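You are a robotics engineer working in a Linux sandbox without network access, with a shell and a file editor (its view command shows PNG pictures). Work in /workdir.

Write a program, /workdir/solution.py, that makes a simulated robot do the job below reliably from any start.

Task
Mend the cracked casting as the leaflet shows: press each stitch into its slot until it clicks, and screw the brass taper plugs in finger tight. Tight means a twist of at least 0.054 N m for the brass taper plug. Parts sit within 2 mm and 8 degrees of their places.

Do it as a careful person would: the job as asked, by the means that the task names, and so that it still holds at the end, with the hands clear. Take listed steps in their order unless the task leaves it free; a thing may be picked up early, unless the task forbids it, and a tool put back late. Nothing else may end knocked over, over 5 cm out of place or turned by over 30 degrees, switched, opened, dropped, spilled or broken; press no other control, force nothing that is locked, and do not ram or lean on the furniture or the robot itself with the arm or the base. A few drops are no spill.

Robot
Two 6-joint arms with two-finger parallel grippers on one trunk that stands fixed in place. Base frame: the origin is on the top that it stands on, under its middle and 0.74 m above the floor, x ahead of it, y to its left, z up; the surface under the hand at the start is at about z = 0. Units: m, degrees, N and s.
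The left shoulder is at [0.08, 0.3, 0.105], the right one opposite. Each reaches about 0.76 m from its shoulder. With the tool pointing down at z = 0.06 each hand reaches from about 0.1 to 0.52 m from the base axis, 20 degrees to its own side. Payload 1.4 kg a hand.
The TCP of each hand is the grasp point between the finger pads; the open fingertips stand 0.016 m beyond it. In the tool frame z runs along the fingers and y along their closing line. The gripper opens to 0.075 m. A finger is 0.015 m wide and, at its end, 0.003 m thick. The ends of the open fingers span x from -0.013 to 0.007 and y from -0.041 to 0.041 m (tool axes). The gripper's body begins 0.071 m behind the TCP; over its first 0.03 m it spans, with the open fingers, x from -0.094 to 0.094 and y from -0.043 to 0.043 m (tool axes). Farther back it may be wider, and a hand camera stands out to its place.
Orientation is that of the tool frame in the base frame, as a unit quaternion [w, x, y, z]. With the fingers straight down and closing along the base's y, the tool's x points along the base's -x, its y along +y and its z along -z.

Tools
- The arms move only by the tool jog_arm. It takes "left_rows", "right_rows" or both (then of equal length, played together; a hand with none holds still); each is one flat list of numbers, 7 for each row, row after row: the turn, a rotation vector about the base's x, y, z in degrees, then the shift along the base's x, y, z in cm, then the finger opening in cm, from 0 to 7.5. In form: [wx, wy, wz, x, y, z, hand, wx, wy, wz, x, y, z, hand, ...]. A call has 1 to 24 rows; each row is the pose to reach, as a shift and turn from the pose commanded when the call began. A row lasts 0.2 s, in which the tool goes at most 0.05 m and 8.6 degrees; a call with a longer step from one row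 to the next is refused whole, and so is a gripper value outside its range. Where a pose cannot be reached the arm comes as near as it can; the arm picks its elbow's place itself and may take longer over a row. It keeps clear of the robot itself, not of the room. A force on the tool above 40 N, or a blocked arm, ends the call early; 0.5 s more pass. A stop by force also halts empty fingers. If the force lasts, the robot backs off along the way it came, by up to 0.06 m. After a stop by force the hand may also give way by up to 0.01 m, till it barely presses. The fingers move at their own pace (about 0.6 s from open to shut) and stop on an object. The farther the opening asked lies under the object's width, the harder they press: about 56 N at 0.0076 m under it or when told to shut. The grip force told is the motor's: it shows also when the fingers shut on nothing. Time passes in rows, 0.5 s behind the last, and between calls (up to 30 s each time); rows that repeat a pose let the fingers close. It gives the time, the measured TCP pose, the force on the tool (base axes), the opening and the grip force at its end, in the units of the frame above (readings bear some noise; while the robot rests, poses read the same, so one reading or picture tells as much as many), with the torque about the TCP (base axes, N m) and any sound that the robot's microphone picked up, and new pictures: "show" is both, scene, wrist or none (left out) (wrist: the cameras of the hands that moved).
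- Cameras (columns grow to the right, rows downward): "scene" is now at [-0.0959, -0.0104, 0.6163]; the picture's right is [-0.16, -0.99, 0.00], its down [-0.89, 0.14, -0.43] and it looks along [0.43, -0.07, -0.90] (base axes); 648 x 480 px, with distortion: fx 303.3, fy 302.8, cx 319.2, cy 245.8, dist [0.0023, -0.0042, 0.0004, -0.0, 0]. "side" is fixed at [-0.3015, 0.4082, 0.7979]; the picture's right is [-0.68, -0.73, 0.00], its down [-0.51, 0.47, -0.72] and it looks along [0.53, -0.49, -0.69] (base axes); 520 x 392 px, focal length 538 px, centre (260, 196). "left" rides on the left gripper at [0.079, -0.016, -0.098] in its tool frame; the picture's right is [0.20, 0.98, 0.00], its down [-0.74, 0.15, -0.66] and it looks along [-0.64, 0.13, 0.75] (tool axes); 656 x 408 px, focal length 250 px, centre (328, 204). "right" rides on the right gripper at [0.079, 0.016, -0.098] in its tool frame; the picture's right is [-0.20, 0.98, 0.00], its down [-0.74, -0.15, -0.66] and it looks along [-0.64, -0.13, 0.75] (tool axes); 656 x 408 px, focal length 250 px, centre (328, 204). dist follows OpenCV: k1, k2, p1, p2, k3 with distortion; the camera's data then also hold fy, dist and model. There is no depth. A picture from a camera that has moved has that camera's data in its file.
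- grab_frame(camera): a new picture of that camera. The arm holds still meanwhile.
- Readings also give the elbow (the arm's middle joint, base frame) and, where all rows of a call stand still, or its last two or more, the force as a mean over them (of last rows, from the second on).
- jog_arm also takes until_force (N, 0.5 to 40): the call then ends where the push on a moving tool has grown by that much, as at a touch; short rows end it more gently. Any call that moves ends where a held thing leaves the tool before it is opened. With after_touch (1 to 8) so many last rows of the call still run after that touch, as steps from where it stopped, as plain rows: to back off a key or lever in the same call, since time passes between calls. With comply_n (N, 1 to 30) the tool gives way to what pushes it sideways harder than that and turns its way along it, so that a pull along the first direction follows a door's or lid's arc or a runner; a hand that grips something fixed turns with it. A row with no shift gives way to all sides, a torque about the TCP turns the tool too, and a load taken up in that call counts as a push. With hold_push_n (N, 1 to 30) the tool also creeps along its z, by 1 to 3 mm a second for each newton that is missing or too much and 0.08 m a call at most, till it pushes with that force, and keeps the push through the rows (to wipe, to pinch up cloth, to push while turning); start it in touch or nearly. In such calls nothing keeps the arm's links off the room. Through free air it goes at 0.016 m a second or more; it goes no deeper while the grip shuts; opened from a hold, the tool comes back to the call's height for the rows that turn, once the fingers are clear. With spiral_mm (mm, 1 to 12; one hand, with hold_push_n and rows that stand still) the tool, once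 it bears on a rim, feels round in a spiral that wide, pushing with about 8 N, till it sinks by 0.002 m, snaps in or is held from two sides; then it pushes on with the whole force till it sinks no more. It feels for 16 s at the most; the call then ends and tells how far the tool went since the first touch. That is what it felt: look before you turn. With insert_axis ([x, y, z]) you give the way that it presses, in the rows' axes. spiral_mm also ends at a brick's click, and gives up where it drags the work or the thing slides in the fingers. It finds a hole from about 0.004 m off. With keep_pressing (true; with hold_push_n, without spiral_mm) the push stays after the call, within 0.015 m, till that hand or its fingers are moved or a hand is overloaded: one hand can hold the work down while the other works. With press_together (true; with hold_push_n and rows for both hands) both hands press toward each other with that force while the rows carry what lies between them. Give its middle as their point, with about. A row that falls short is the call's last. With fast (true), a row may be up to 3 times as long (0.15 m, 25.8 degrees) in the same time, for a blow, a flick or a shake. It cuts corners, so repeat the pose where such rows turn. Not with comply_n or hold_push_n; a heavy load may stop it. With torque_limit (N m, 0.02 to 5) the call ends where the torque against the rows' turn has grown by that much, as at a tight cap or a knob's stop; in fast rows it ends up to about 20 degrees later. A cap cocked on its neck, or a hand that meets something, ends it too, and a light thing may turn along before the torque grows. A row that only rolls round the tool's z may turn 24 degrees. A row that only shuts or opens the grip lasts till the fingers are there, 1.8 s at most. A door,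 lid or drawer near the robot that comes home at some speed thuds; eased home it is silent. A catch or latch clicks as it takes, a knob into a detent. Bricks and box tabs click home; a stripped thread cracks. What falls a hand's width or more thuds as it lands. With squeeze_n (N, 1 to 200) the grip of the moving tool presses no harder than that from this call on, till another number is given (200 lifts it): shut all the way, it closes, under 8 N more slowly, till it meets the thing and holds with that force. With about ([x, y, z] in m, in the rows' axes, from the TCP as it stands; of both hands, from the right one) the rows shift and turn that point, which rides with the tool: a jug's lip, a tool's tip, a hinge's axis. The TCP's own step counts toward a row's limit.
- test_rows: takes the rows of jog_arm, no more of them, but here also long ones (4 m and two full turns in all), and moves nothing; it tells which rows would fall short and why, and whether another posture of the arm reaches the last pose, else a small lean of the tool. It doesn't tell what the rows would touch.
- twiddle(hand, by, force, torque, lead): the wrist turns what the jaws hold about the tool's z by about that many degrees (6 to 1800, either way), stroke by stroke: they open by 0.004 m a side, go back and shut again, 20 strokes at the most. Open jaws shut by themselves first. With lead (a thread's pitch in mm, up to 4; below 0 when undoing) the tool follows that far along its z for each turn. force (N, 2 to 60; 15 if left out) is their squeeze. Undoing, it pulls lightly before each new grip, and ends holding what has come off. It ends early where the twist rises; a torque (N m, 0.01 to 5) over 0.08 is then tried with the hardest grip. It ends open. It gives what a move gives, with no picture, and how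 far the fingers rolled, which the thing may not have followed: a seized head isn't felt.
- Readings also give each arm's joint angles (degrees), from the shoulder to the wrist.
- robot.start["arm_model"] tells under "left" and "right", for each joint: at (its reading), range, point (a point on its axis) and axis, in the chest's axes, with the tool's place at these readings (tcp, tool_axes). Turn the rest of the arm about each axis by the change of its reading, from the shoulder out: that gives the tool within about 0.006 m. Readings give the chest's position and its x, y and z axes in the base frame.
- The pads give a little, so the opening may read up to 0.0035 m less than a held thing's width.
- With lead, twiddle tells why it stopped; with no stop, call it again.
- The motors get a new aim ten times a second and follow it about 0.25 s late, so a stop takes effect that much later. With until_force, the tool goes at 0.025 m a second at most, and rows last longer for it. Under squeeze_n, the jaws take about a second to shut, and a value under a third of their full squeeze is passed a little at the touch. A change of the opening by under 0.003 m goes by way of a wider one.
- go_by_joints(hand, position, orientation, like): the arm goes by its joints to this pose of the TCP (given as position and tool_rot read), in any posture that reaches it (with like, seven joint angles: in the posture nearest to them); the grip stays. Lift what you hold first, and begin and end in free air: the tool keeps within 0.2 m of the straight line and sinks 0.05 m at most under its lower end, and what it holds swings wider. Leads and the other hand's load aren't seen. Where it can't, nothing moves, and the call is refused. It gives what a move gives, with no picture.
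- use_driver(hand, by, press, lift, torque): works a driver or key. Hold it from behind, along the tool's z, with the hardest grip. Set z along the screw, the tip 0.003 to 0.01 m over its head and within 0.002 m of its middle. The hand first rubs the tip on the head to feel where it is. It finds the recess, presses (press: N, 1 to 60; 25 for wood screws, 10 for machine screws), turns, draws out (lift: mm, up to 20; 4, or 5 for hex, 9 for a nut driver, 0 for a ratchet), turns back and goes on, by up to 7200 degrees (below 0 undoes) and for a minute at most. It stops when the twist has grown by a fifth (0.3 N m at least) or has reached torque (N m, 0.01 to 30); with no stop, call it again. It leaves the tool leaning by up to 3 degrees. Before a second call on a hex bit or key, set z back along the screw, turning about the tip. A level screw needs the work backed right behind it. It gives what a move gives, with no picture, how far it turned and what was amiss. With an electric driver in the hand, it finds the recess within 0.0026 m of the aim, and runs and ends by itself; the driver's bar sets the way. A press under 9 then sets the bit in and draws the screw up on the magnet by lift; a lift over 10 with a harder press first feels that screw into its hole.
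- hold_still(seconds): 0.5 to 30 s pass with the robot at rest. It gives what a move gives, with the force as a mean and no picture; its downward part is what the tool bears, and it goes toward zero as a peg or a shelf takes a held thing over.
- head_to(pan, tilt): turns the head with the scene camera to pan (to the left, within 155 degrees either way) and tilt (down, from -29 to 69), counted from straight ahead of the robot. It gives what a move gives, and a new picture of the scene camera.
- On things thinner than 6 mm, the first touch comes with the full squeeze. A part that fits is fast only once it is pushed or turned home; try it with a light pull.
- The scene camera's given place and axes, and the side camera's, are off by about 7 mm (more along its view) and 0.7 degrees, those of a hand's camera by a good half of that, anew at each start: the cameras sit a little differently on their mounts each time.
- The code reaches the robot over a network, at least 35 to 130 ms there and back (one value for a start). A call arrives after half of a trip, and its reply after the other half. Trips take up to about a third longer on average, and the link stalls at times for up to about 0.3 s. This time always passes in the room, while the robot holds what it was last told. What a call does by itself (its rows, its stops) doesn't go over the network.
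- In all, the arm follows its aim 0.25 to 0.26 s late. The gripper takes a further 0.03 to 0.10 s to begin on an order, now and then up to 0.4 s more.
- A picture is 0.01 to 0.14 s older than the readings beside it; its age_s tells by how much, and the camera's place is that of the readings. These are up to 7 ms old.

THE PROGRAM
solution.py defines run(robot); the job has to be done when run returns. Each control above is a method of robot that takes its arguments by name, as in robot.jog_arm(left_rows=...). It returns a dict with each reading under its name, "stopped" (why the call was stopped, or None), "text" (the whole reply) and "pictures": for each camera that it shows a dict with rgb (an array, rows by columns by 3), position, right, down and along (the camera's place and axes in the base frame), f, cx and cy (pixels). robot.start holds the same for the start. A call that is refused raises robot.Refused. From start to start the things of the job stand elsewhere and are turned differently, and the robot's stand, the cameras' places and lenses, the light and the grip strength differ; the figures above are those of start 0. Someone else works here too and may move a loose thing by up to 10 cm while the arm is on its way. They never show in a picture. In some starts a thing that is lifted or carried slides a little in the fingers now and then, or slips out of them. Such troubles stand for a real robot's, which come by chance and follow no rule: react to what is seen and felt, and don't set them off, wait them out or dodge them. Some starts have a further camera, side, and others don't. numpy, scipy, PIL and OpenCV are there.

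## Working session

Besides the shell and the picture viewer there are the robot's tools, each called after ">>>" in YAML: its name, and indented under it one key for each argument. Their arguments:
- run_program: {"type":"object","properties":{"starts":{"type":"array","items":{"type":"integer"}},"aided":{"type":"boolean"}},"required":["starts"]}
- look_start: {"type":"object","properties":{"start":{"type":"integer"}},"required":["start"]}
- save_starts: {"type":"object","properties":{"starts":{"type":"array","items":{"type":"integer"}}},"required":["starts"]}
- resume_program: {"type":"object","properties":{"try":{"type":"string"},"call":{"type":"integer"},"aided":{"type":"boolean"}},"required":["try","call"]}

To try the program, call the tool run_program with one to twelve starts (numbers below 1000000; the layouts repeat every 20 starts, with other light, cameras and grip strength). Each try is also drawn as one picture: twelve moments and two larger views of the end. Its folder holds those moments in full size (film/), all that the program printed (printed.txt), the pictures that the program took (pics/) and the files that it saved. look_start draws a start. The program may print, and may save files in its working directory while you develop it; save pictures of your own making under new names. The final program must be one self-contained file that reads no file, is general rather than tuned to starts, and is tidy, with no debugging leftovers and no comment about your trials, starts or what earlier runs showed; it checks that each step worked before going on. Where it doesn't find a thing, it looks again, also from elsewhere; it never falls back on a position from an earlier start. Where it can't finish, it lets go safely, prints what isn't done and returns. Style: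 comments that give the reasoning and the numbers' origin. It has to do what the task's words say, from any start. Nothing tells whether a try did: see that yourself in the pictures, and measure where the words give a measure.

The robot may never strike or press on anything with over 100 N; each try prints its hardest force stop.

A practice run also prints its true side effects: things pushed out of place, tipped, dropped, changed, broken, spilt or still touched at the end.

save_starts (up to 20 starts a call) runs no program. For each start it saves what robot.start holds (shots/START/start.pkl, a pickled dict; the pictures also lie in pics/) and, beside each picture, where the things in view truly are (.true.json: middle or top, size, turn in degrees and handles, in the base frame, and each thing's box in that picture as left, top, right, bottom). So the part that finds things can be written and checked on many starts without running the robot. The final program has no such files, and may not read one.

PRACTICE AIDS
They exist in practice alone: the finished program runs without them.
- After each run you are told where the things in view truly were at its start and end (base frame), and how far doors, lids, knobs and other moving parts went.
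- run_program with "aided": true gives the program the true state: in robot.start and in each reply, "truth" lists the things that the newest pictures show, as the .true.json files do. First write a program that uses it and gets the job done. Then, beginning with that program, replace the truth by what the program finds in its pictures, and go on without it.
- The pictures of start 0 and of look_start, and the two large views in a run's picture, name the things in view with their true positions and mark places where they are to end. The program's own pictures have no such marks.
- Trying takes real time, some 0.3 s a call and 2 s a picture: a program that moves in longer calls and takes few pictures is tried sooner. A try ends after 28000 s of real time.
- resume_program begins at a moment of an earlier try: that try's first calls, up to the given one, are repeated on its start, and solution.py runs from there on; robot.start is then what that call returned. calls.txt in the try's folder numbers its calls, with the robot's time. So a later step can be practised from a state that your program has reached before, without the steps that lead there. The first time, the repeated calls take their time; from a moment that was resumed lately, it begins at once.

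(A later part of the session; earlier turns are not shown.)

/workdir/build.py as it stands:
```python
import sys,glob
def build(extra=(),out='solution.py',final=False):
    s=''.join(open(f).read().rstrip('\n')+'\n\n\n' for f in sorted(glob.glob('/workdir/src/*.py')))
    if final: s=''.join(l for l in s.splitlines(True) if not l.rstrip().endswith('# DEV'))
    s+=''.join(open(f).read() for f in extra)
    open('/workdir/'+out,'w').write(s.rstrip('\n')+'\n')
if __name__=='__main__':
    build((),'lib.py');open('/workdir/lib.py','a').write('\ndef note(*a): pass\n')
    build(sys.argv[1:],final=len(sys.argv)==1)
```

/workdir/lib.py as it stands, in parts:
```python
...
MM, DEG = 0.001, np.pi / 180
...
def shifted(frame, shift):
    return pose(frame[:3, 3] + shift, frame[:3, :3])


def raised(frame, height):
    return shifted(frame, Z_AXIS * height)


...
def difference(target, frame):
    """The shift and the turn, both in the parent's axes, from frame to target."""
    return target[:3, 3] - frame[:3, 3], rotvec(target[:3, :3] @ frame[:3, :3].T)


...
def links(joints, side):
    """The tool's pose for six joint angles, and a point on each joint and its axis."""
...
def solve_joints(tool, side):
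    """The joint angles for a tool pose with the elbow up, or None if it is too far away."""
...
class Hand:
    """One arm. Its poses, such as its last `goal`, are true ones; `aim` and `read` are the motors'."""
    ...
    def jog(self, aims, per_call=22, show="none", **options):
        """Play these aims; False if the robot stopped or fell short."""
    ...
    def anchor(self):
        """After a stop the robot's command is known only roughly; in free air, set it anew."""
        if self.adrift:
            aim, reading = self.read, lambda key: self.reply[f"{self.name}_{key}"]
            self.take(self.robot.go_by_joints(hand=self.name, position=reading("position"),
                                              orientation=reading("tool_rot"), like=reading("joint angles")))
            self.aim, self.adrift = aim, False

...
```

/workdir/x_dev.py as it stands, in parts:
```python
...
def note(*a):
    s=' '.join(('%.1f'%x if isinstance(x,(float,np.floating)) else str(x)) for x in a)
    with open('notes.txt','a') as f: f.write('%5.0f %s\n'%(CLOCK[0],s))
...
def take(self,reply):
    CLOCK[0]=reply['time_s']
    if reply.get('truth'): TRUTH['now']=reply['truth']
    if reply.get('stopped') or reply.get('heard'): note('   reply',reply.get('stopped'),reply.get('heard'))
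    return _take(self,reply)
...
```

```bash
cd /workdir && grep -v casting runs/021_start7/notes.txt | awk '$1>130' | cut -c1-190 | sed 's/  */ /g' | head -110
```

```text
 137 survey 12 [('plug', np.float64(0.84)), ('plug', np.float64(0.8)), ('plug', np.float64(0.8)), ('medium', np.float64(0.8)), ('long', np.float64(0.8)), ('medium', np.float64(0.79)), ('sho
 162 survey 16 [('long', np.float64(0.85)), ('plug', np.float64(0.84)), ('medium', np.float64(0.82)), ('plug', np.float64(0.82)), ('medium', np.float64(0.82)), ('short', np.float64(0.8)), (
 188 survey 20 [('long', np.float64(0.85)), ('plug', np.float64(0.84)), ('medium', np.float64(0.83)), ('plug', np.float64(0.82)), ('plug', np.float64(0.82)), ('medium', np.float64(0.82)), (
 188 DUMP fill0.pkl call 93
 188 MOVE 0 long left True 26.0 [307.7 200.9 26.4 -7.6 -13.4 -57.8] [289.9 -90.6 50.3 0.1 -15. 0.4]
 205 refind long 0.93 [ 0.9 -0.2 -0.5 -0.1 -0.3 -0.1] 82 84 | me [307.6 202.1 8.1] true [315. 210. 9.] y-148 t0
 208 settled [ 0.2 -0.8 0.4 -0.1 -0.1 0. ] 0.7
 213 settled [ 0. 0.2 -0.4 -0.1 -0.1 0. ] 0
 214 gripped 8.8 | me [307.6 202.1 8.1] true [315. 210. 9.] y-148 t0
 221 watch 0.89 46 54 [ 0.4 0. 0.4 -0.1 0.3 0.4] [ -8. 0. -24.6 -23. 0.2 -178.1] | me [ 287.3 -102.3 63. ] true [294. -94. 62.] y-91 t0
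 225 settled [ 0.2 -0.5 0.2 -0.1 -0.2 -0. ] 0.7
 226 reply stopped in row 5 (left hand): the force on the tool changed by as much as was asked; the commanded pose now lies on the row's line, as far along as the tool got None
 227 watch 0.86 44 54 [ 1.1 0.2 -1. -0.1 0.3 -0.1] [ -7.2 0.3 -25.9 -22.5 0.3 -178.2] | me [289.1 -99.2 32.5] true [295. -91. 33.] y-90 t0
 232 settled [ 0.6 -0.8 0.8 -0.4 -0.3 0.1] 0.7
 233 watch 0.88 45 54 [-0.1 -0.1 0. -0. -0.1 -0.1] [ -7.3 0.2 -25.9 -22.7 0.3 -178.3] | me [286.5 -90. 33.5] true [292. -82. 33.] y-90 t1
 233 miss [-1.8 0.7 -1.5 -0.4 -0.6 -0.3]
 236 settled [ 0.3 -0.7 0.3 -0.3 -0.3 0.2] 0.7
 237 watch 0.88 44 54 [-0. -0. 0. -0. -0. -0.1] [ -7.3 0.2 -25.8 -22.8 0.3 -178.4] | me [287.8 -89.8 34.8] true [294. -81. 35.] y-90 t1
 237 miss [-0.4 0.9 -0.2 -0.4 -0.1 -0.3]
 241 settled [ 1.6 -1.1 1.3 -0.5 -0.3 0.3] 0.7
 242 watch 0.89 42 54 [ 0.1 -0. 0. -0. 0.1 -0.1] [ -7.2 0.1 -25.8 -22.6 0.3 -178.5] | me [287.1 -89.1 34. ] true [293. -81. 34.] y-90 t1
 242 miss [-1.1 1.5 -1.1 -0.5 -0.2 -0.2]
 244 reply stopped in row 4 (left hand): the force on the tool changed by as much as was asked; the commanded pose now lies on the row's line, as far along as the tool got None
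 244 watch 0.89 41 54 [-0.1 -0.1 -0. -0. -0.1 -0.1] [ -7.4 0.1 -25.8 22.8 -0.3 178.5] | me [287.5 -89.8 33.7] true [293. -81. 34.] y-90 t0
 244 depth -1.2 tips 8.9
 247 watch 0.89 45 54 [-0.6 -0.1 0.2 -0. -0.7 -0.2] [ -7.9 -0.1 -25.4 23.8 -0.3 178.2] | me [284.9 -86.8 39.4] true [291. -78. 39.] y-90 t1
 250 settled [ 0.4 -0.5 -1. -0.2 -0.3 0. ] 0.7
 252 reply stopped in row 6 (left hand): the force on the tool changed by as much as was asked; the commanded pose now lies on the row's line, as far along as the tool got None
 253 watch 0.88 45 54 [ 1.8 0.6 -1.3 -0.1 0.8 0.3] [ -6.5 0.5 -27.2 -22.5 0.5 -178.5] | me [290.5 -99.3 32.6] true [295. -91. 34.] y-90 t0
 258 settled [ 1.7 -1.9 -0.3 -0.7 -0.6 0.1] 0.7
 259 watch 0.86 46 54 [-0. -0. 0. -0. 0.1 -0.1] [ -6.5 0.5 -27.1 -22.4 0.5 -178.6] | me [285.2 -88.7 34.8] true [290. -81. 36.] y-90 t1
 259 miss [-3. 2. -0.2 -0.8 -0.5 -0.3]
 262 settled [ 0.1 -0.9 1.7 -0.3 -0.3 0. ] 0.7
 263 watch 0.87 43 54 [ 0. -0.1 0. -0. 0.1 -0.2] [ -6.5 0.4 -27.1 22.2 -0.5 178.4] | me [287.8 -89.7 33.3] true [292. -81. 34.] y-90 t1
 263 miss [-0.4 0.9 -1.7 -0.4 -0.2 -0.3]
 267 settled [ 1.6 -2.4 2.9 -0.5 -0.6 -0.3] 0.7
 268 watch 0.87 43 54 [ 0. -0. 0. -0. 0.1 -0.1] [ -6.4 0.4 -27.1 22. -0.5 178.4] | me [286.6 -88.1 32.1] true [291. -80. 33.] y-90 t1
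 268 miss [-1.7 2.5 -2.9 -0.6 -0.4 0.1]
 269 reply stopped in row 4 (left hand): the force on the tool changed by as much as was asked; the commanded pose now lies on the row's line, as far along as the tool got None
 270 watch 0.88 44 54 [-0. -0.1 0. -0. -0.1 -0.1] [ -6.5 0.3 -27. 22. -0.5 178.2] | me [287.4 -89.7 33. ] true [292. -81. 34.] y-90 t1
 270 depth -0.5 tips 9.9
 272 watch 0.87 43 54 [-1.1 -0.3 1. -0. -0.3 -0.1] [ -7.2 0. -25.8 22.5 -0.5 178.1] | me [284.6 -87.1 41.5] true [290. -78. 41.] y-90 t1
 276 settled [ 0.7 -0.9 0.3 -0.2 -0.4 -0.1] 0.7
 278 reply stopped in row 5 (left hand): the force on the tool changed by as much as was asked; the commanded pose now lies on the row's line, as far along as the tool got None
 279 watch 0.87 47 55 [ 2. 0.7 -1.6 -0.1 0.9 0.8] [ -5.7 0.7 -27.9 -21.1 0.8 -178.5] | me [290.4 -97.8 32.6] true [294. -90. 34.] y-89 t1
 283 settled [ 1.3 -0. 0.2 -0.1 -0.5 0.2] 0.7
 284 watch 0.86 41 54 [-0.1 -0.3 0. -0. -0. -0.7] [ -5.8 0.5 -27.8 21.2 -0.7 178.3] | me [286.3 -91.4 34.9] true [290. -83. 37.] y-91 t2
 284 miss [-3. -0.8 -0.1 -0.1 -0.5 -1.2]
 288 settled [ 1.3 -0.7 1. -0.2 -0.4 0.2] 0.7
 289 watch 0.87 42 54 [-0. -0.1 0. -0. 0.1 -0.3] [ -5.8 0.4 -27.8 21. -0.7 178. ] | me [287.7 -89.8 33.9] true [292. -82. 35.] y-90 t2
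 289 miss [-1.6 0.8 -1.2 -0.3 -0.4 -0.4]
 292 settled [ 1.3 0. 0.7 -0.2 -0.3 0. ] 0.7
 293 watch 0.86 40 53 [ 0.2 -0.1 0.1 -0. 0.3 -0.1] [ -5.5 0.3 -27.8 20.5 -0.7 178. ] | me [288.6 -90. 34.2] true [292. -82. 36.] y-89 t2
 293 miss [-0.6 0.6 -0.8 -0.2 0. 0. ]
 295 reply stopped in row 6 (left hand): the force on the tool changed by as much as was asked; the commanded pose now lies on the row's line, as far along as the tool got None
 296 watch 0.86 43 54 [ 0. 0.1 0. -0. 0.1 0.1] [ -5.5 0.4 -27.8 20.4 -0.7 178.1] | me [288.2 -91. 32.3] true [292. -83. 34.] y-89 t2
 296 depth 0.2 tips 10.4
 298 watch 0.86 46 54 [-0.8 -0.2 0.6 -0.1 -0.5 -0. ] [ -6.2 0.2 -27. 21.2 -0.8 178. ] | me [286.8 -88.2 42.3] true [291. -80. 43.] y-89 t2
 302 settled [ 0.9 0.3 0.2 -0. -0.8 0. ] 0.7
 304 reply stopped in row 6 (left hand): the force on the tool changed by as much as was asked; the commanded pose now lies on the row's line, as far along as the tool got None
 305 watch 0.84 48 54 [ 0.2 0.4 -0.7 -0.1 0.4 1. ] [ -6.2 0.7 -27.7 -20.6 1.1 -178.6] | me [286.7 -99.6 32.5] true [291. -92. 34.] y-89 t0
 309 settled [ 1.6 0.2 0.5 -0.3 -0.5 0.1] 0.7
 310 watch 0.86 51 54 [-0.1 -0.1 0. -0. 0. -0.1] [ -6.3 0.6 -27.7 -20.6 1.2 -178.6] | me [284.5 -90.9 34.3] true [289. -83. 36.] y-90 t1
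 310 miss [-2.8 -0.3 -0.7 -0.3 -0.7 -0.2]
 314 settled [ 2.4 -1. 2.1 -0.3 -0.7 0.2] 0.7
 315 watch 0.85 48 54 [ 0. -0.1 0. -0. 0.1 -0.3] [ -6.2 0.5 -27.7 20.5 -1.2 178.7] | me [284.9 -89.1 32.7] true [290. -81. 34.] y-90 t1
 315 miss [-2.3 1.6 -2.3 -0.4 -0.6 -0.3]
 319 settled [ 1.5 -0.8 1.2 -0.2 -0.6 0.1] 0.7
 320 watch 0.87 47 54 [ 0. -0.1 0. -0. 0. -0.2] [ -6.2 0.4 -27.6 20.4 -1.2 178.5] | me [285.5 -89.9 34.2] true [290. -82. 36.] y-90 t1
 320 miss [-1.8 0.7 -0.8 -0.3 -0.5 -0.5]
 322 reply stopped in row 6 (left hand): the force on the tool changed by as much as was asked; the commanded pose now lies on the row's line, as far along as the tool got None
 323 watch 0.87 47 54 [ 0.1 0.1 0. -0. 0.1 0.1] [ -6.1 0.5 -27.6 20.2 -1.2 178.6] | me [285.7 -90.4 31.9] true [290. -82. 33.] y-90 t1
 323 depth 0.6 tips 10.4
 325 watch 0.87 49 54 [-1.2 -0.2 1.1 -0. -0.6 0.2] [ -7.1 0.3 -26.3 21.2 -1.4 178.7] | me [283.7 -87.1 42.7] true [290. -79. 43.] y-90 t1
 328 settled [ 1.2 -1. 0.1 -0.1 -0.8 0.3] 0.7
 330 reply stopped in row 7 (left hand): the force on the tool changed by as much as was asked; the commanded pose now lies on the row's line, as far along as the tool got None
 331 watch 0.91 50 54 [ 0.1 0.1 -0.2 -0.1 0.2 0.2] [ -7. 0.5 -26.5 -20.8 1.5 -178.6] | me [289.1 -99.9 32.5] true [295. -92. 33.] y-90 t1
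 336 settled [ 1. -0. 1.8 -0.4 -0.8 0. ] 0.7
 337 watch 0.90 51 54 [-0.1 -0.1 0. -0. 0. -0.1] [ -7.1 0.4 -26.5 -20.8 1.5 -178.8] | me [285.9 -89.8 32.3] true [292. -82. 33.] y-90 t0
 337 miss [-2.4 -0.2 -2.7 -0.5 -1. -0.2]
 341 settled [ 1.5 -0.9 1.2 -0.3 -0.5 0.1] 0.7
 342 watch 0.91 49 54 [ 0. 0. 0. -0. 0. 0.] [ -7.1 0.4 -26.5 -20.8 1.5 -178.7] | me [287.9 -88. 33.7] true [294. -80. 34.] y-90 t1
 342 miss [-0.4 1.7 -1.3 -0.3 -0.5 0.1]
 345 settled [ 2. -2.7 2.8 -0.7 -0.7 -0. ] 0.7
 346 watch 0.91 48 54 [ 0. 0. 0. -0. 0.1 0.1] [ -7.1 0.4 -26.5 -20.6 1.6 -178.7] | me [286.6 -86.5 32.3] true [292. -78. 33.] y-90 t0
 346 miss [-1.7 3.2 -2.7 -0.6 -0.6 0.1]
 348 reply stopped in row 6 (left hand): the force on the tool changed by as much as was asked; the commanded pose now lies on the row's line, as far along as the tool got None
 349 watch 0.91 47 54 [ 0.1 0. 0. -0. 0. -0. ] [ -7. 0.5 -26.5 -20.6 1.6 -178.7] | me [288.1 -88.7 32.5] true [294. -80. 33.] y-90 t0
 349 depth -0.0 tips 9.5
 351 watch 0.92 46 54 [-0.8 -0.3 0.8 -0.1 -0.3 -0.3] [ -7.7 0.2 -25.5 21.1 -1.6 178.5] | me [286.3 -87.6 42.3] true [293. -79. 42.] y-90 t0
 355 settled [ 1.1 -0.9 2. -0.1 -0.8 -0.3] 0.7
 356 reply stopped in row 5 (left hand): the force on the tool changed by as much as was asked; the commanded pose now lies on the row's line, as far along as the tool got None
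 358 watch 0.92 47 54 [ 1.5 0.4 -1.5 -0. 0.3 0.1] [ -6.6 0.6 -27.3 20.6 -1.7 178.7] | me [288.8 -98.2 32.5] true [294. -90. 34.] y-90 t0
 362 settled [ 0.9 -0.9 1.1 -0.3 -0.6 -0.2] 0.7
 363 watch 0.90 47 54 [-0.1 -0.1 0. -0. -0. -0.2] [ -6.6 0.5 -27.3 20.7 -1.6 178.5] | me [285.4 -91.3 33.9] true [291. -83. 35.] y-90 t1
 363 miss [-2.9 0.3 -1.1 -0.3 -0.7 -0.4]
 366 settled [ 1.1 -0.5 1.4 -0.2 -0.7 0.1] 0.7
 368 watch 0.91 48 54 [ 0.1 0.1 0. -0. 0.1 0.1] [ -6.6 0.5 -27.3 20.5 -1.7 178.6] | me [287.5 -90.6 33.9] true [293. -82. 35.] y-90 t1
 368 miss [-0.8 1. -1.1 -0.3 -0.5 0. ]
 371 settled [ 1.7 -1.8 2.7 -0.5 -0.6 0. ] 0.7
 372 watch 0.90 48 54 [-0.1 0. 0. -0. -0. 0.1] [ -6.6 0.5 -27.2 20.6 -1.7 178.7] | me [286.6 -89.4 31.7] true [292. -81. 33.] y-90 t0
 372 miss [-1.7 2.3 -3.3 -0.5 -0.7 0.1]
 375 watch 0.90 49 54 [-0.1 0.1 0. -0. -0. 0.1] [ -6.6 0.6 -27.2 20.6 -1.8 178.8] | me [288.5 -90.1 28.2] true [294. -82. 29.] y-90 t1
 375 depth 4.3 tips 10.1
 383 settled [ 0.6 -1.8 3.4 -0.6 -0.8 0.1] 0.7
 386 reply stopped in row 11 (left hand): the force on the tool changed by as much as was asked; the commanded pose now lies on the row's line, as far along as the tool got snap
 386 pressed 14 [-0.4 1.7 -0.1 -0.1 0.4 0. ]
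 387 DUMP fill1.pkl call 248
 387 MOVE 1 medium right True 26.0 [ 184.1 -146.7 25.4 -0.3 0.1 145.1] [ 284.8 -132.6 49.3 0. -0. 0.4]
 406 refind medium 0.87 [ 1.2 0.7 -1. 0.1 0.2 1.4] 47 60 | me [ 180.7 -142.7 7.6] true [ 186. -134. 9.] y-125 t0
```

```bash
cd /workdir && grep -n "23[0-9]\.[0-9] s" runs/021_start7/calls.txt; cat > e12.py <<'EOF'
def run(robot):
    h=Hand(robot,'left');h.opening=0;h.adrift=True
    h.jog([raised(h.aim,0.01),raised(h.aim,0.015)]);h.adrift=True;h.anchor()
    np.set_printoptions(precision=2,suppress=True)
    q0=solve_joints(h.aim,1);print(q0/DEG)
    def go(q,n=3):
        h.jog([links(q,1)[0]]*n);a=(h.joints-q0)/DEG;t=h.reply['time_s']
        h.jog([h.aim]*2);note('aim',(q-q0)/DEG,'got',a,'later',(h.joints-q0)/DEG-a)
    for k in [0,1,2,3,4,6,8,8,7,6,5,4,2,0,-2,-4,-4,-3,-2,-1,0,1,2]:
        go(q0+k*np.array([0.1,0.1,-0.1,0.3,0.3,0.3])*DEG)
EOF
python3 build.py x_dev.py e12.py
```

```text
117:117 230.6 s jog_arm
118:118 231.7 s jog_arm
119:119 232.7 s jog_arm
120:120 234.1 s jog_arm
121:121 235.2 s jog_arm
122:122 236.5 s jog_arm
123:123 237.4 s jog_arm
124:124 238.7 s jog_arm
125:125 239.9 s jog_arm
```

>>> resume_program:
  try: "021_start7"
  call: 119

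```text
start 7: the program ran to its end; ended at 284 s after 48 calls; force stops 0; side effects: st stitch0 is still touched; picture: runs/022_start7/film.png
truly, at the start (base frame, m): long stitch middle [0.315, 0.21, 0.009], turned -148.0 degrees; brass taper plug middle [0.393, -0.2, 0.018], turned 12.0 degrees; medium stitch middle [0.212, 0.119, 0.009], turned -39.0 degrees; brass taper plug middle [0.256, -0.526, 0.018], turned -21.0 degrees; medium stitch middle [0.186, -0.134, 0.009], turned -125.0 degrees; brass taper plug middle [0.375, -0.505, 0.018], turned -72.0 degrees; short stitch middle [0.403, -0.112, 0.009], turned -66.0 degrees; brass taper plug middle [0.384, -0.264, 0.018], turned 28.0 degrees; short stitch middle [0.182, -0.033, 0.009], turned 179.0 degrees; brass taper plug middle [0.327, -0.462, 0.018], turned -138.0 degrees; yellow plug middle [0.335, 0.337, 0.006], turned 179.0 degrees; black plug middle [0.303, 0.281, 0.006], turned 179.0 degrees; drilled block middle [0.302, -0.388, 0.011], turned -114.0 degrees; blue plug middle [0.271, 0.337, 0.006], turned 179.0 degrees; winding tester middle [0.46, 0.455, 0.055], turned -90.0 degrees; brown plug middle [0.239, 0.281, 0.006], turned 179.0 degrees
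truly, at the end (base frame, m): long stitch middle [0.295, -0.083, 0.047], turned -90.0 degrees; brass taper plug middle [0.393, -0.2, 0.018], turned 12.0 degrees; medium stitch middle [0.212, 0.119, 0.009], turned -39.0 degrees; brass taper plug middle [0.256, -0.526, 0.018], turned -21.0 degrees; medium stitch middle [0.186, -0.134, 0.009], turned -125.0 degrees; brass taper plug middle [0.375, -0.505, 0.018], turned -72.0 degrees; short stitch middle [0.403, -0.112, 0.009], turned -66.0 degrees; brass taper plug middle [0.384, -0.264, 0.018], turned 28.0 degrees; short stitch middle [0.182, -0.033, 0.009], turned 179.0 degrees; brass taper plug middle [0.327, -0.462, 0.018], turned -138.0 degrees; grooved block middle [0.29, 0.08, 0.01], turned -90.0 degrees; leaflet middle [0.574, -0.185, 0.133], turned -87.0 degrees; drilled block middle [0.302, -0.388, 0.011], turned -114.0 degrees; black plug middle [0.303, 0.281, 0.006], turned 179.0 degrees; brown plug middle [0.239, 0.281, 0.006], turned 179.0 degrees; grey plug middle [0.175, 0.281, 0.006], turned 179.0 degrees
[ 56.09  41.65  60.03  73.92 100.76  55.56]
```

```bash
cd /workdir && cat runs/022_start7/notes.txt | sed 's/  */ /g'; grep -v casting runs/021_start7/notes.txt | awk '$1>386' | grep -v "watch\|reply" | cut -c1-150 | sed 's/  */ /g' | head -90
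```

```text
 237 aim [0. 0. 0. 0. 0. 0.] got [ 0.06 -0.01 -0.05 0.07 0. 0.06] later [ 0.01 0.03 -0.04 0.02 0. 0.01]
 239 aim [ 0.1 0.1 -0.1 0.3 0.3 0.3] got [ 0.06 -0. 0.2 0.13 -0.06 -0.02] later [ 0. -0. 0.02 -0.02 0. 0. ]
 241 aim [ 0.2 0.2 -0.2 0.6 0.6 0.6] got [0.2 0.06 0.11 0.21 0.11 0.12] later [-0.01 -0.03 0.07 -0.04 -0. -0.01]
 243 aim [ 0.3 0.3 -0.3 0.9 0.9 0.9] got [ 0.26 0.14 -0.14 0.51 0.33 0.07] later [ 0.01 0.03 -0.04 0.02 0. 0.01]
 245 aim [ 0.4 0.4 -0.4 1.2 1.2 1.2] got [ 0.29 0.24 -0.12 0.63 0.48 0.58] later [-0.01 0.02 -0.03 0.01 -0. -0.01]
 248 aim [ 0.6 0.6 -0.6 1.8 1.8 1.8] got [ 0.55 0.73 -0.9 1.65 1.47 1.45] later [ 0.01 0.03 -0.04 0.02 0. 0.01]
 250 aim [ 0.8 0.8 -0.8 2.4 2.4 2.4] got [ 0.64 0.78 -0.87 2.17 1.85 1.61] later [-0. 0.09 -0.12 0.13 0.06 0.01]
 252 aim [ 0.8 0.8 -0.8 2.4 2.4 2.4] got [ 0.65 0.85 -0.94 2.27 1.91 1.63] later [ 0. -0. 0.02 -0.02 0. 0. ]
 254 aim [ 0.7 0.7 -0.7 2.1 2.1 2.1] got [ 0.67 0.93 -1.29 2.44 1.85 1.63] later [0. 0. 0. 0. 0. 0.]
 256 aim [ 0.6 0.6 -0.6 1.8 1.8 1.8] got [ 0.58 0.79 -0.47 1.86 1.91 1.67] later [ 0.01 0.03 -0.04 0.02 0. 0.01]
 258 aim [ 0.5 0.5 -0.5 1.5 1.5 1.5] got [ 0.6 0.87 -0.6 1.92 1.91 1.69] later [-0.02 -0.13 0.19 -0.16 -0.06 -0.03]
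 260 aim [ 0.4 0.4 -0.4 1.2 1.2 1.2] got [ 0.41 0.7 -0.4 1.58 1.46 1.48] later [ 0. 0. -0.02 0.02 0. 0. ]
 263 aim [ 0.2 0.2 -0.2 0.6 0.6 0.6] got [ 0.23 0.86 -0.84 1.56 1.01 1.28] later [ 0.03 -0.06 0.08 -0.08 0.1 0.02]
 265 aim [0. 0. 0. 0. 0. 0.] got [0.09 0.26 0.16 0.41 0.53 0.61] later [ 0. 0. -0.02 0.02 0. 0. ]
 267 aim [-0.2 -0.2 0.2 -0.6 -0.6 -0.6] got [-0.07 -0.1 0.44 -0.45 -0.07 -0.08] later [ 0. 0. -0.02 0.02 0. 0. ]
 269 aim [-0.4 -0.4 0.4 -1.2 -1.2 -1.2] got [-0.27 0.02 0.13 -0.46 -0.74 -0.73] later [ 0. 0.05 -0.11 0.05 -0. -0.11]
 271 aim [-0.4 -0.4 0.4 -1.2 -1.2 -1.2] got [-0.28 0.08 -0.02 -0.38 -0.74 -0.74] later [ 0.04 -0.05 0.07 -0.07 0.1 0.03]
 273 aim [-0.3 -0.3 0.3 -0.9 -0.9 -0.9] got [-0.25 0.01 0.25 -0.46 -0.67 -0.7 ] later [-0.01 -0.03 0.04 -0.02 -0. -0.01]
 276 aim [-0.2 -0.2 0.2 -0.6 -0.6 -0.6] got [-0.25 -0.02 0.3 -0.55 -0.58 -0.71] later [ 0.02 0.01 -0.02 0.01 0. 0.02]
 278 aim [-0.1 -0.1 0.1 -0.3 -0.3 -0.3] got [-0.05 0. 0.27 -0.58 -0.47 -0.52] later [ 0. 0. -0.02 0.02 0. 0. ]
 280 aim [0. 0. 0. 0. 0. 0.] got [ 0.02 0.03 -0.19 -0.11 -0.31 -0.57] later [0. 0. 0. 0. 0. 0.]
 282 aim [ 0.1 0.1 -0.1 0.3 0.3 0.3] got [ 0.07 -0.07 0.21 -0.15 -0.27 -0.5 ] later [ 0.01 -0.02 0.03 -0.01 0. 0.01]
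 284 aim [ 0.2 0.2 -0.2 0.6 0.6 0.6] got [ 0.19 0.08 -0.09 0.38 0.11 0.11] later [-0.02 0.03 -0.05 0.02 -0. -0.02]
 387 DUMP fill1.pkl call 248
 387 MOVE 1 medium right True 26.0 [ 184.1 -146.7 25.4 -0.3 0.1 145.1] [ 284.8 -132.6 49.3 0. -0. 0.4]
 406 refind medium 0.87 [ 1.2 0.7 -1. 0.1 0.2 1.4] 47 60 | me [ 180.7 -142.7 7.6] true [ 186. -134. 9.] y-125 t0
 409 settled [ 0.5 -1.5 0. -0. 0.1 -0.2] 0.7
 415 settled [ 1.3 -1.7 0.3 0.2 -0. -0.3] 0.7
 416 gripped 8.8 | me [ 180.7 -142.7 7.6] true [ 186. -134. 9.] y-124 t0
 429 settled [ 0.7 -1.5 1. 0.3 -0.3 -0.1] 0.7
 436 settled [ 1. -0.8 2.4 0.2 -0.5 0. ] 0.7
 437 miss [-2.2 1.5 -2.7 -0.2 0.6 0. ]
 441 settled [ 0. -1. 1.5 0.2 -0.4 -0. ] 0.7
 442 miss [-0.1 1. -1.8 -0.1 0.3 0.1]
 446 settled [-0.2 -1.8 1. 0.1 -0.3 -0.2] 0.7
 447 miss [ 0.3 1.9 -1. -0.1 0.1 0.3]
 449 depth 0.6 tips 9.7
 455 settled [ 1.1 -1.3 0.3 0.3 -0.4 -0.1] 0.7
 463 settled [ 0. -0.7 0.9 0.1 -0.4 0.1] 0.7
 464 miss [-1.3 1.7 -1.2 -0.1 0.4 0.1]
 467 settled [ 0.2 -2.2 0.3 0.1 -0.4 -0.3] 0.7
 468 miss [-0. 2.2 -0.3 0. 0.3 0.3]
 472 settled [ 0.3 -1.8 0.6 0.2 -0.4 -0.3] 0.7
 473 miss [-0.7 1.9 -0.9 -0.2 0.4 0.4]
 476 depth -0.0 tips 8.9
 482 settled [ 1. -1.1 0.7 0.1 -0.3 -0.1] 0.7
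 489 settled [ 0.4 -1.2 0.7 0.1 -0.3 -0.1] 0.7
 490 miss [-1.1 1.5 -1.1 -0.3 0.3 0.2]
 494 settled [ 1.8 -0. 1. 0.3 -0.5 0.2] 0.7
 495 miss [-2.2 -0.5 -1.3 -0.3 0.3 -0.3]
 498 settled [ 0.2 -0.7 1.5 0.2 -0.3 0.1] 0.7
 499 miss [ 0.2 1.1 -1.4 -0.2 0.3 -0.1]
 502 depth 4.1 tips 8.9
 510 settled [ 0.8 -2.1 1.2 0.4 -0.5 -0.3] 0.7
 512 pressed 14 [-1.1 3.7 -0.4 0. 0.6 -0.4]
 514 DUMP fill2.pkl call 340
 514 MOVE 2 medium right True 26.0 [194.3 98.1 25.4 -0.4 0.3 51. ] [ 262.6 -174.8 49.3 0. -0. 0.4]
 520 refind medium 0.95 [ 0.9 0.2 0.6 0. -0.3 0.2] 59 60 | me [205.4 110.8 9. ] true [212. 119. 9.] y-39 t0
 524 settled [-0.2 0.5 -1.2 0.1 0.1 -0.1] 0.7
 527 settled [-0.2 -0. -0.3 -0. 0. 0.1] 0
 528 gripped 8.8 | me [205.4 110.8 9. ] true [212. 120. 9.] y-39 t0
 538 settled [ 0.7 0.2 0.6 0.1 -0.2 -0.1] 0.7
 546 settled [ 0.7 1. 0.3 0.1 -0.2 0.1] 0.7
 547 miss [ 0.4 -1.1 -0.7 0. 0. 0. ]
 550 settled [-0.3 0.5 0.4 -0. -0. -0. ] 0.7
 551 miss [ 0.5 -0.9 -0.3 0. 0. 0. ]
 555 settled [-0. 0.2 0.2 -0. -0. -0. ] 0.7
 556 miss [ 0.2 -0.5 -0.3 0. -0. -0.2]
 558 depth 5.3 tips 8.2
 564 settled [-0.3 0.2 -0.1 -0.1 -0. -0.1] 0
 566 pressed 14 [-0.9 0.1 -0.1 -0.1 -0.1 0.1]
 568 DUMP fill3.pkl call 380
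 568 MOVE 3 short right True 26.0 [ 399. -119. 26.3 3.2 -15. 24.4] [ 281.9 -216.6 50.3 0.1 -15. 0.4]
 573 refind short 0.88 [-0.4 -0.5 0.2 0. -0.1 -0.1] 36 36 | me [ 397.2 -120.2 8.8] true [ 403. -112. 9.] y-66 t0
 577 settled [-1.3 1. -0.4 0. 0.1 0.1] 0.7
 583 settled [ 1. -0. 0.5 0.1 -0.1 -0.1] 0.7
 584 gripped 8.6 | me [ 397.2 -120.2 8.8] true [ 403. -112. 9.] y-66 t0
 593 settled [ 0.9 0.1 0.2 -0.1 -0.2 -0. ] 0.7
 598 settled [ 0. 0.3 -0.2 0. 0. 0.2] 0
 599 miss [ 0.1 -0.1 0.4 -0. 0. -0.2]
 602 depth 3.5 tips 7.0
 610 settled [-0.2 0.1 -0.4 -0.1 -0.1 0.1] 0.7
 612 pressed 14 [-0.5 -0.7 -0.4 -0. -0. 0. ]
 614 DUMP fill4.pkl call 414
 614 MOVE 4 short right True 26.0 [175.6 -47.9 25.5 0.2 -0. 89.3] [ 287.7 -258.6 49.3 0. -0. 0.4]
 621 refind short 0.90 [-0.1 -1.2 1. -0.1 0. -0.1] 36 36 | me [175.6 -43.4 9.7] true [182. -33. 9.] y179 t0
 624 settled [ 0.1 0.2 1. -0.3 0.1 0.2] 0.7
 628 settled [ 0.1 0.2 0.4 0.1 0. -0.1] 0
 629 gripped 8.6 | me [175.6 -43.4 9.7] true [181. -33. 9.] y179 t1
 640 settled [-0.3 0.3 0.8 -0.1 -0.1 0.2] 0.7
 645 settled [ 0.3 0. -0.2 -0. -0.1 0.1] 0
 646 miss [ 0.3 -1.2 0.1 -0. 0. -0.5]
 647 settled [-0.3 -0. -0. 0.1 0.1 0.2] 0
 648 miss [ 0. 0.2 0.2 -0.1 -0.1 -0.1]
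 651 depth 4.6 tips 8.8
 659 settled [-0. 0.3 0.1 -0. -0.1 0.1] 0.7
 661 pressed 14 [ 0. 0.4 0. -0.2 -0.3 -0. ]
 662 DUMP fill5.pkl call 448
 662 MOVE 5 plug right True 28.0 [ 253.1 -535.7 42.9 0.1 0.3 4.4] [ 292.7 -111.9 66.8 0. 0. 129. ]
 669 refind plug 0.86 [ 1.2 0.2 -0.7 -0.4 -0. 3.7] 32 34 | me [ 254.6 -535.4 17.4] true [ 256. -526. 18.] y-21 t0
 672 settled [-0.3 -0.5 0.5 -0.1 -0.1 -0.1] 0.7
 678 settled [-0.9 -0. -0. 0.1 0. -0.2] 0.7
 679 gripped 11.0 | me [ 254.6 -535.4 17.4] true [ 256. -526. 18.] y-22 t1
 691 settled [-0.3 -0.3 -0.1 -0. -0.1 0. ] 0.7
 699 settled [ 0.3 1.1 0.7 0. -0.1 -0. ] 0.7
 700 miss [-0.2 -1.4 -2. 0.3 -0.3 0.3]
 704 settled [ 0. 0.3 0.5 0.1 -0.2 -0.3] 0.7
 705 miss [-0.2 1.1 -1.3 1.4 0.2 0.5]
 708 settled [ 1. 0.1 1.1 -0.1 0. -0.1] 0.7
 709 miss [-1.1 -0.8 -1.1 1.2 0.6 0.5]
 712 depth 3.0 tips 24.7
 721 stroke 0 180.0 21.7
 722 foot 0.83 20.0 21.2 28 44 | me [ 292.3 -111.6 39.2] true [ 298. -103. 40.] y-81 t0
```

```bash
cd /workdir && cat > e12.py <<'EOF'
def run(robot):
    h=Hand(robot,'left');h.opening=0;h.adrift=True
    h.jog([raised(h.aim,0.01),raised(h.aim,0.015)]);h.adrift=True;t=h.reply['time_s'];r=h.read;h.anchor();print(h.reply['time_s']-t,difference(h.read,r)[0]/MM)
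    np.set_printoptions(precision=2,suppress=True)
    A=h.aim;J=np.array(h.reply['left_joint angles'])
    def go(d,n=3):
        h.jog([shifted(A,np.array(d)*MM)]*n);s,t=difference(h.read,A)
        note('aim',np.array(d),'got',s/MM,t/DEG,np.array(h.reply['left_joint angles'])-J)
    for k in range(13): go([0,-0.25*k,0])
    for k in range(12,-1,-1): go([0,-0.25*k,0])
    for k in range(8): go([0,0,-0.3*k])
    for k in range(4): go([0,0,-0.3*7])
    h.take(robot.hold_still(seconds=5));go([0,0,-0.3*7])
EOF
python3 build.py x_dev.py e12.py
```

```text
(no output)
```

>>> resume_program:
  try: "021_start7"
  call: 119

```text
start 7: the program ran to its end; ended at 286 s after 42 calls; force stops 0; side effects: st stitch0 is still touched; picture: runs/023_start7/film.png
truly, at the start (base frame, m): long stitch middle [0.315, 0.21, 0.009], turned -148.0 degrees; brass taper plug middle [0.393, -0.2, 0.018], turned 12.0 degrees; medium stitch middle [0.212, 0.119, 0.009], turned -39.0 degrees; brass taper plug middle [0.256, -0.526, 0.018], turned -21.0 degrees; medium stitch middle [0.186, -0.134, 0.009], turned -125.0 degrees; brass taper plug middle [0.375, -0.505, 0.018], turned -72.0 degrees; short stitch middle [0.403, -0.112, 0.009], turned -66.0 degrees; brass taper plug middle [0.384, -0.264, 0.018], turned 28.0 degrees; short stitch middle [0.182, -0.033, 0.009], turned 179.0 degrees; brass taper plug middle [0.327, -0.462, 0.018], turned -138.0 degrees; yellow plug middle [0.335, 0.337, 0.006], turned 179.0 degrees; black plug middle [0.303, 0.281, 0.006], turned 179.0 degrees; drilled block middle [0.302, -0.388, 0.011], turned -114.0 degrees; blue plug middle [0.271, 0.337, 0.006], turned 179.0 degrees; winding tester middle [0.46, 0.455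, 0.055], turned -90.0 degrees; brown plug middle [0.239, 0.281, 0.006], turned 179.0 degrees
truly, at the end (base frame, m): long stitch middle [0.294, -0.083, 0.044], turned -90.0 degrees; brass taper plug middle [0.393, -0.2, 0.018], turned 12.0 degrees; medium stitch middle [0.212, 0.119, 0.009], turned -39.0 degrees; brass taper plug middle [0.256, -0.526, 0.018], turned -21.0 degrees; medium stitch middle [0.186, -0.134, 0.009], turned -125.0 degrees; brass taper plug middle [0.375, -0.505, 0.018], turned -72.0 degrees; short stitch middle [0.403, -0.112, 0.009], turned -66.0 degrees; brass taper plug middle [0.384, -0.264, 0.018], turned 28.0 degrees; short stitch middle [0.182, -0.033, 0.009], turned 179.0 degrees; brass taper plug middle [0.327, -0.462, 0.018], turned -138.0 degrees; grooved block middle [0.29, 0.08, 0.01], turned -90.0 degrees; leaflet middle [0.574, -0.185, 0.133], turned -87.0 degrees; drilled block middle [0.302, -0.388, 0.011], turned -114.0 degrees; black plug middle [0.303, 0.281, 0.006], turned 179.0 degrees; brown plug middle [0.239, 0.281, 0.006], turned 179.0 degrees; grey plug middle [0.175, 0.281, 0.006], turned 179.0 degrees
0.799999999999983 [-0.4 -0.3  0.4]
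```

```bash
cd /workdir && cat runs/023_start7/notes.txt | sed 's/  */ /g'
```

```text
 236 aim [ 0. -0. 0.] got [-0.4 -0.3 0.4] [0.11 0.11 0.01] [0. 0. 0. 0. 0. 0. 0.]
 237 aim [ 0. -0.25 0. ] got [-0.4 -0.4 0.5] [0.11 0.11 0.01] [0. 0. 0. 0. 0. 0. 0.]
 238 aim [ 0. -0.5 0. ] got [ 0.2 -2.1 1. ] [-0.1 -0.11 -0.13] [ 0.1 0.2 0. -0.5 0. 0. 0. ]
 239 aim [ 0. -0.75 0. ] got [ 0.2 -2. 1. ] [-0.1 -0.11 -0.13] [ 0.1 0.2 0. -0.5 0. 0. 0. ]
 240 aim [ 0. -1. 0.] got [ 0.1 -2. 0.9] [-0.1 0. -0.13] [ 0.1 0.2 0. -0.5 0. 0. 0. ]
 242 aim [ 0. -1.25 0. ] got [ 0.4 -2.6 0.5] [-0.1 0. -0.13] [ 0.1 0.4 0. -0.8 0.1 0. 0. ]
 243 aim [ 0. -1.5 0. ] got [ 0.6 -2.6 0.5] [-0.1 0. -0.13] [ 0.1 0.5 0. -0.8 0.1 0. 0. ]
 244 aim [ 0. -1.75 0. ] got [ 0.6 -2.6 0.5] [-0.1 0. -0.13] [ 0.1 0.5 0. -0.8 0.1 0. 0. ]
 245 aim [ 0. -2. 0.] got [ 0.8 -3.3 0.2] [-0.1 0. -0.13] [ 0.1 0.7 0. -1.1 0.2 0. 0. ]
 246 aim [ 0. -2.25 0. ] got [ 0.9 -3.3 0.2] [-0.1 0. -0.13] [ 0.1 0.7 0. -1.1 0.2 0. 0. ]
 248 aim [ 0. -2.5 0. ] got [ 0.9 -3.9 0. ] [-0.1 0. -0.13] [ 0.1 0.9 0. -1.4 0.3 0. 0. ]
 249 aim [ 0. -2.75 0. ] got [ 1. -4. 0.] [-0.1 0. -0.13] [ 0.1 0.9 0. -1.4 0.3 0. 0. ]
 250 aim [ 0. -3. 0.] got [ 1. -4. 0.] [-0.1 0. -0.13] [ 0.1 0.9 0. -1.4 0.3 0. 0. ]
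 251 aim [ 0. -3. 0.] got [ 1. -4.1 0. ] [-0.1 0. -0.13] [ 0.1 0.9 0. -1.4 0.3 0. 0. ]
 252 aim [ 0. -2.75 0. ] got [ 0.4 -4. 0.3] [ 0.01 0. -0.11] [ 0.2 0.9 0. -1.4 0.4 0. 0. ]
 253 aim [ 0. -2.5 0. ] got [ 0.5 -4. 0.3] [ 0.01 0. -0.11] [ 0.2 0.9 0. -1.5 0.4 0. 0. ]
 255 aim [ 0. -2.25 0. ] got [ 0.5 -4.1 0.3] [ 0.01 0. -0.11] [ 0.2 0.9 0. -1.5 0.4 0. 0. ]
 256 aim [ 0. -2. 0.] got [ 1.2 -3.5 0. ] [0. 0. 0.] [ 0.1 0.9 0. -1.5 0.4 0. 0. ]
 257 aim [ 0. -1.75 0. ] got [ 1.2 -3.5 0. ] [0. 0. 0.] [ 0.1 0.9 0. -1.5 0.4 0. 0. ]
 258 aim [ 0. -1.5 0. ] got [ 0.7 -2.1 -0.8] [ 0.11 -0. 0.01] [ 0.1 0.8 0. -1.1 0.4 0. 0. ]
 259 aim [ 0. -1.25 0. ] got [ 0.6 -2. -0.9] [0.11 0.11 0.01] [ 0.1 0.8 0. -1.1 0.4 0. 0. ]
 260 aim [ 0. -1. 0.] got [ 0.6 -2. -0.9] [0.11 0.11 0.01] [ 0.1 0.8 0. -1.1 0.4 0. 0. ]
 262 aim [ 0. -0.75 0. ] got [-0.1 -1.4 -1.5] [ 0.35 0.23 -0.08] [ 0.1 0.7 0. -0.8 0.4 0. 0. ]
 263 aim [ 0. -0.5 0. ] got [-0.1 -1.4 -1.5] [ 0.35 0.23 -0.08] [ 0.1 0.7 0. -0.8 0.4 0. 0. ]
 264 aim [ 0. -0.25 0. ] got [-1.2 1.1 -3.1] [ 0.7 0.46 -0.04] [ 0. 0.5 0. -0.1 0.4 0. 0. ]
 265 aim [ 0. -0. 0.] got [-1.2 1.1 -2.9] [ 0.7 0.46 -0.04] [ 0. 0.5 0. -0.1 0.4 0. 0. ]
 266 aim [ 0. 0. -0.] got [-1.2 1. -2.8] [ 0.7 0.46 -0.04] [ 0. 0.5 0. -0.1 0.4 0. 0. ]
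 268 aim [ 0. 0. -0.3] got [-1.1 1. -2.7] [ 0.7 0.46 -0.04] [ 0. 0.5 0. -0.1 0.4 0. 0. ]
 269 aim [ 0. 0. -0.6] got [-1.3 1.7 -3.1] [ 0.7 0.46 -0.04] [0. 0.4 0. 0.2 0.2 0. 0. ]
 270 aim [ 0. 0. -0.9] got [-1. 1.5 -3.2] [ 0.7 0.46 -0.04] [0. 0.4 0. 0.2 0.1 0. 0. ]
 271 aim [ 0. 0. -1.2] got [-1.3 1.2 -3.2] [ 0.7 0.46 -0.04] [0. 0.4 0. 0.2 0.1 0. 0. ]
 272 aim [ 0. 0. -1.5] got [-1.2 1.2 -3.2] [ 0.7 0.46 -0.04] [0. 0.4 0. 0.2 0.1 0. 0. ]
 274 aim [ 0. 0. -1.8] got [-0.6 0.8 -3.5] [0.57 0.34 0.06] [0. 0.4 0. 0.2 0. 0. 0. ]
 275 aim [ 0. 0. -2.1] got [-0.6 0.8 -3.5] [0.57 0.34 0.06] [0. 0.4 0. 0.2 0. 0. 0. ]
 276 aim [ 0. 0. -2.1] got [-0.6 0.8 -3.5] [0.57 0.34 0.06] [0. 0.4 0. 0.2 0. 0. 0. ]
 277 aim [ 0. 0. -2.1] got [-0.6 0.9 -3.5] [0.57 0.34 0.06] [0. 0.4 0. 0.2 0. 0. 0. ]
 278 aim [ 0. 0. -2.1] got [-0.6 0.9 -3.5] [0.57 0.34 0.06] [0. 0.4 0. 0.2 0. 0. 0. ]
 279 aim [ 0. 0. -2.1] got [-0.7 0.9 -3.5] [0.57 0.34 0.06] [0. 0.4 0. 0.3 0. 0. 0. ]
 286 aim [ 0. 0. -2.1] got [-0.7 1. -3.4] [0.57 0.34 0.06] [0. 0.4 0. 0.3 0. 0. 0. ]
```

```bash
cd /workdir && cat > e12.py <<'EOF'
def run(robot):
    h=Hand(robot,'left');h.opening=0;h.adrift=True
    h.jog([raised(h.aim,0.01),raised(h.aim,0.015)]);h.adrift=True;h.anchor()
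    np.set_printoptions(precision=2,suppress=True)
    A=h.aim;rng=np.random.default_rng(0)
    D=[np.r_[rng.uniform(-1.5,1.5,2),0]*MM for k in range(9)]
    for mode in range(4):
        E=[]
        for d in D:
            B=shifted(A,d);q=solve_joints(raised(B,0.008),1)
            if mode==0: aims=[raised(B,z*MM) for z in (8,8,6,4,2,0)]
            if mode==1: aims=[raised(B,z*MM) for z in (8,8,4,0)]
            if mode>=2:
                pre=np.array([0.7,0,0,0,2,2])*DEG*(1 if mode==2 else 1)
                T=links(solve_joints(raised(B,0.012),1)+pre+np.array([0,-1,1,-2*(mode==3),0,0])*DEG*(mode==3),1)[0]
                aims=[T,T]+[raised(B,z*MM) for z in (8,6,4,2,0)]
            h.jog(aims);s,t=difference(h.read,B);E.append(np.r_[s/MM,t/DEG])
        note('mode',mode,np.mean(E,0),np.std(E,0));note(np.array(E)[:,:3].T)
EOF
python3 build.py x_dev.py e12.py
```

```text
(no output)
```

>>> resume_program:
  try: "021_start7"
  call: 119

```text
start 7: the program ran to its end; ended at 299 s after 38 calls; force stops 0; side effects: st stitch0 is still touched; picture: runs/024_start7/film.png
truly, at the start (base frame, m): long stitch middle [0.315, 0.21, 0.009], turned -148.0 degrees; brass taper plug middle [0.393, -0.2, 0.018], turned 12.0 degrees; medium stitch middle [0.212, 0.119, 0.009], turned -39.0 degrees; brass taper plug middle [0.256, -0.526, 0.018], turned -21.0 degrees; medium stitch middle [0.186, -0.134, 0.009], turned -125.0 degrees; brass taper plug middle [0.375, -0.505, 0.018], turned -72.0 degrees; short stitch middle [0.403, -0.112, 0.009], turned -66.0 degrees; brass taper plug middle [0.384, -0.264, 0.018], turned 28.0 degrees; short stitch middle [0.182, -0.033, 0.009], turned 179.0 degrees; brass taper plug middle [0.327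, -0.462, 0.018], turned -138.0 degrees; yellow plug middle [0.335, 0.337, 0.006], turned 179.0 degrees; black plug middle [0.303, 0.281, 0.006], turned 179.0 degrees; drilled block middle [0.302, -0.388, 0.011], turned -114.0 degrees; blue plug middle [0.271, 0.337, 0.006], turned 179.0 degrees; winding tester middle [0.46, 0.455, 0.055], turned -90.0 degrees; brown plug middle [0.239, 0.281, 0.006], turned 179.0 degrees
truly, at the end (base frame, m): long stitch middle [0.295, -0.082, 0.048], turned -90.0 degrees; brass taper plug middle [0.393, -0.2, 0.018], turned 12.0 degrees; medium stitch middle [0.212, 0.119, 0.009], turned -39.0 degrees; brass taper plug middle [0.256, -0.526, 0.018], turned -21.0 degrees; medium stitch middle [0.186, -0.134, 0.009], turned -125.0 degrees; brass taper plug middle [0.375, -0.505, 0.018], turned -72.0 degrees; short stitch middle [0.403, -0.112, 0.009], turned -66.0 degrees; brass taper plug middle [0.384, -0.264, 0.018], turned 28.0 degrees; short stitch middle [0.182, -0.033, 0.009], turned 179.0 degrees; brass taper plug middle [0.327, -0.462, 0.018], turned -138.0 degrees; grooved block middle [0.29, 0.08, 0.01], turned -90.0 degrees; leaflet middle [0.574, -0.185, 0.133], turned -87.0 degrees; drilled block middle [0.302, -0.388, 0.011], turned -114.0 degrees; black plug middle [0.303, 0.281, 0.006], turned 179.0 degrees; brown plug middle [0.239, 0.281, 0.006], turned 179.0 degrees; grey plug middle [0.175, 0.281, 0.006], turned 179.0 degrees
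```

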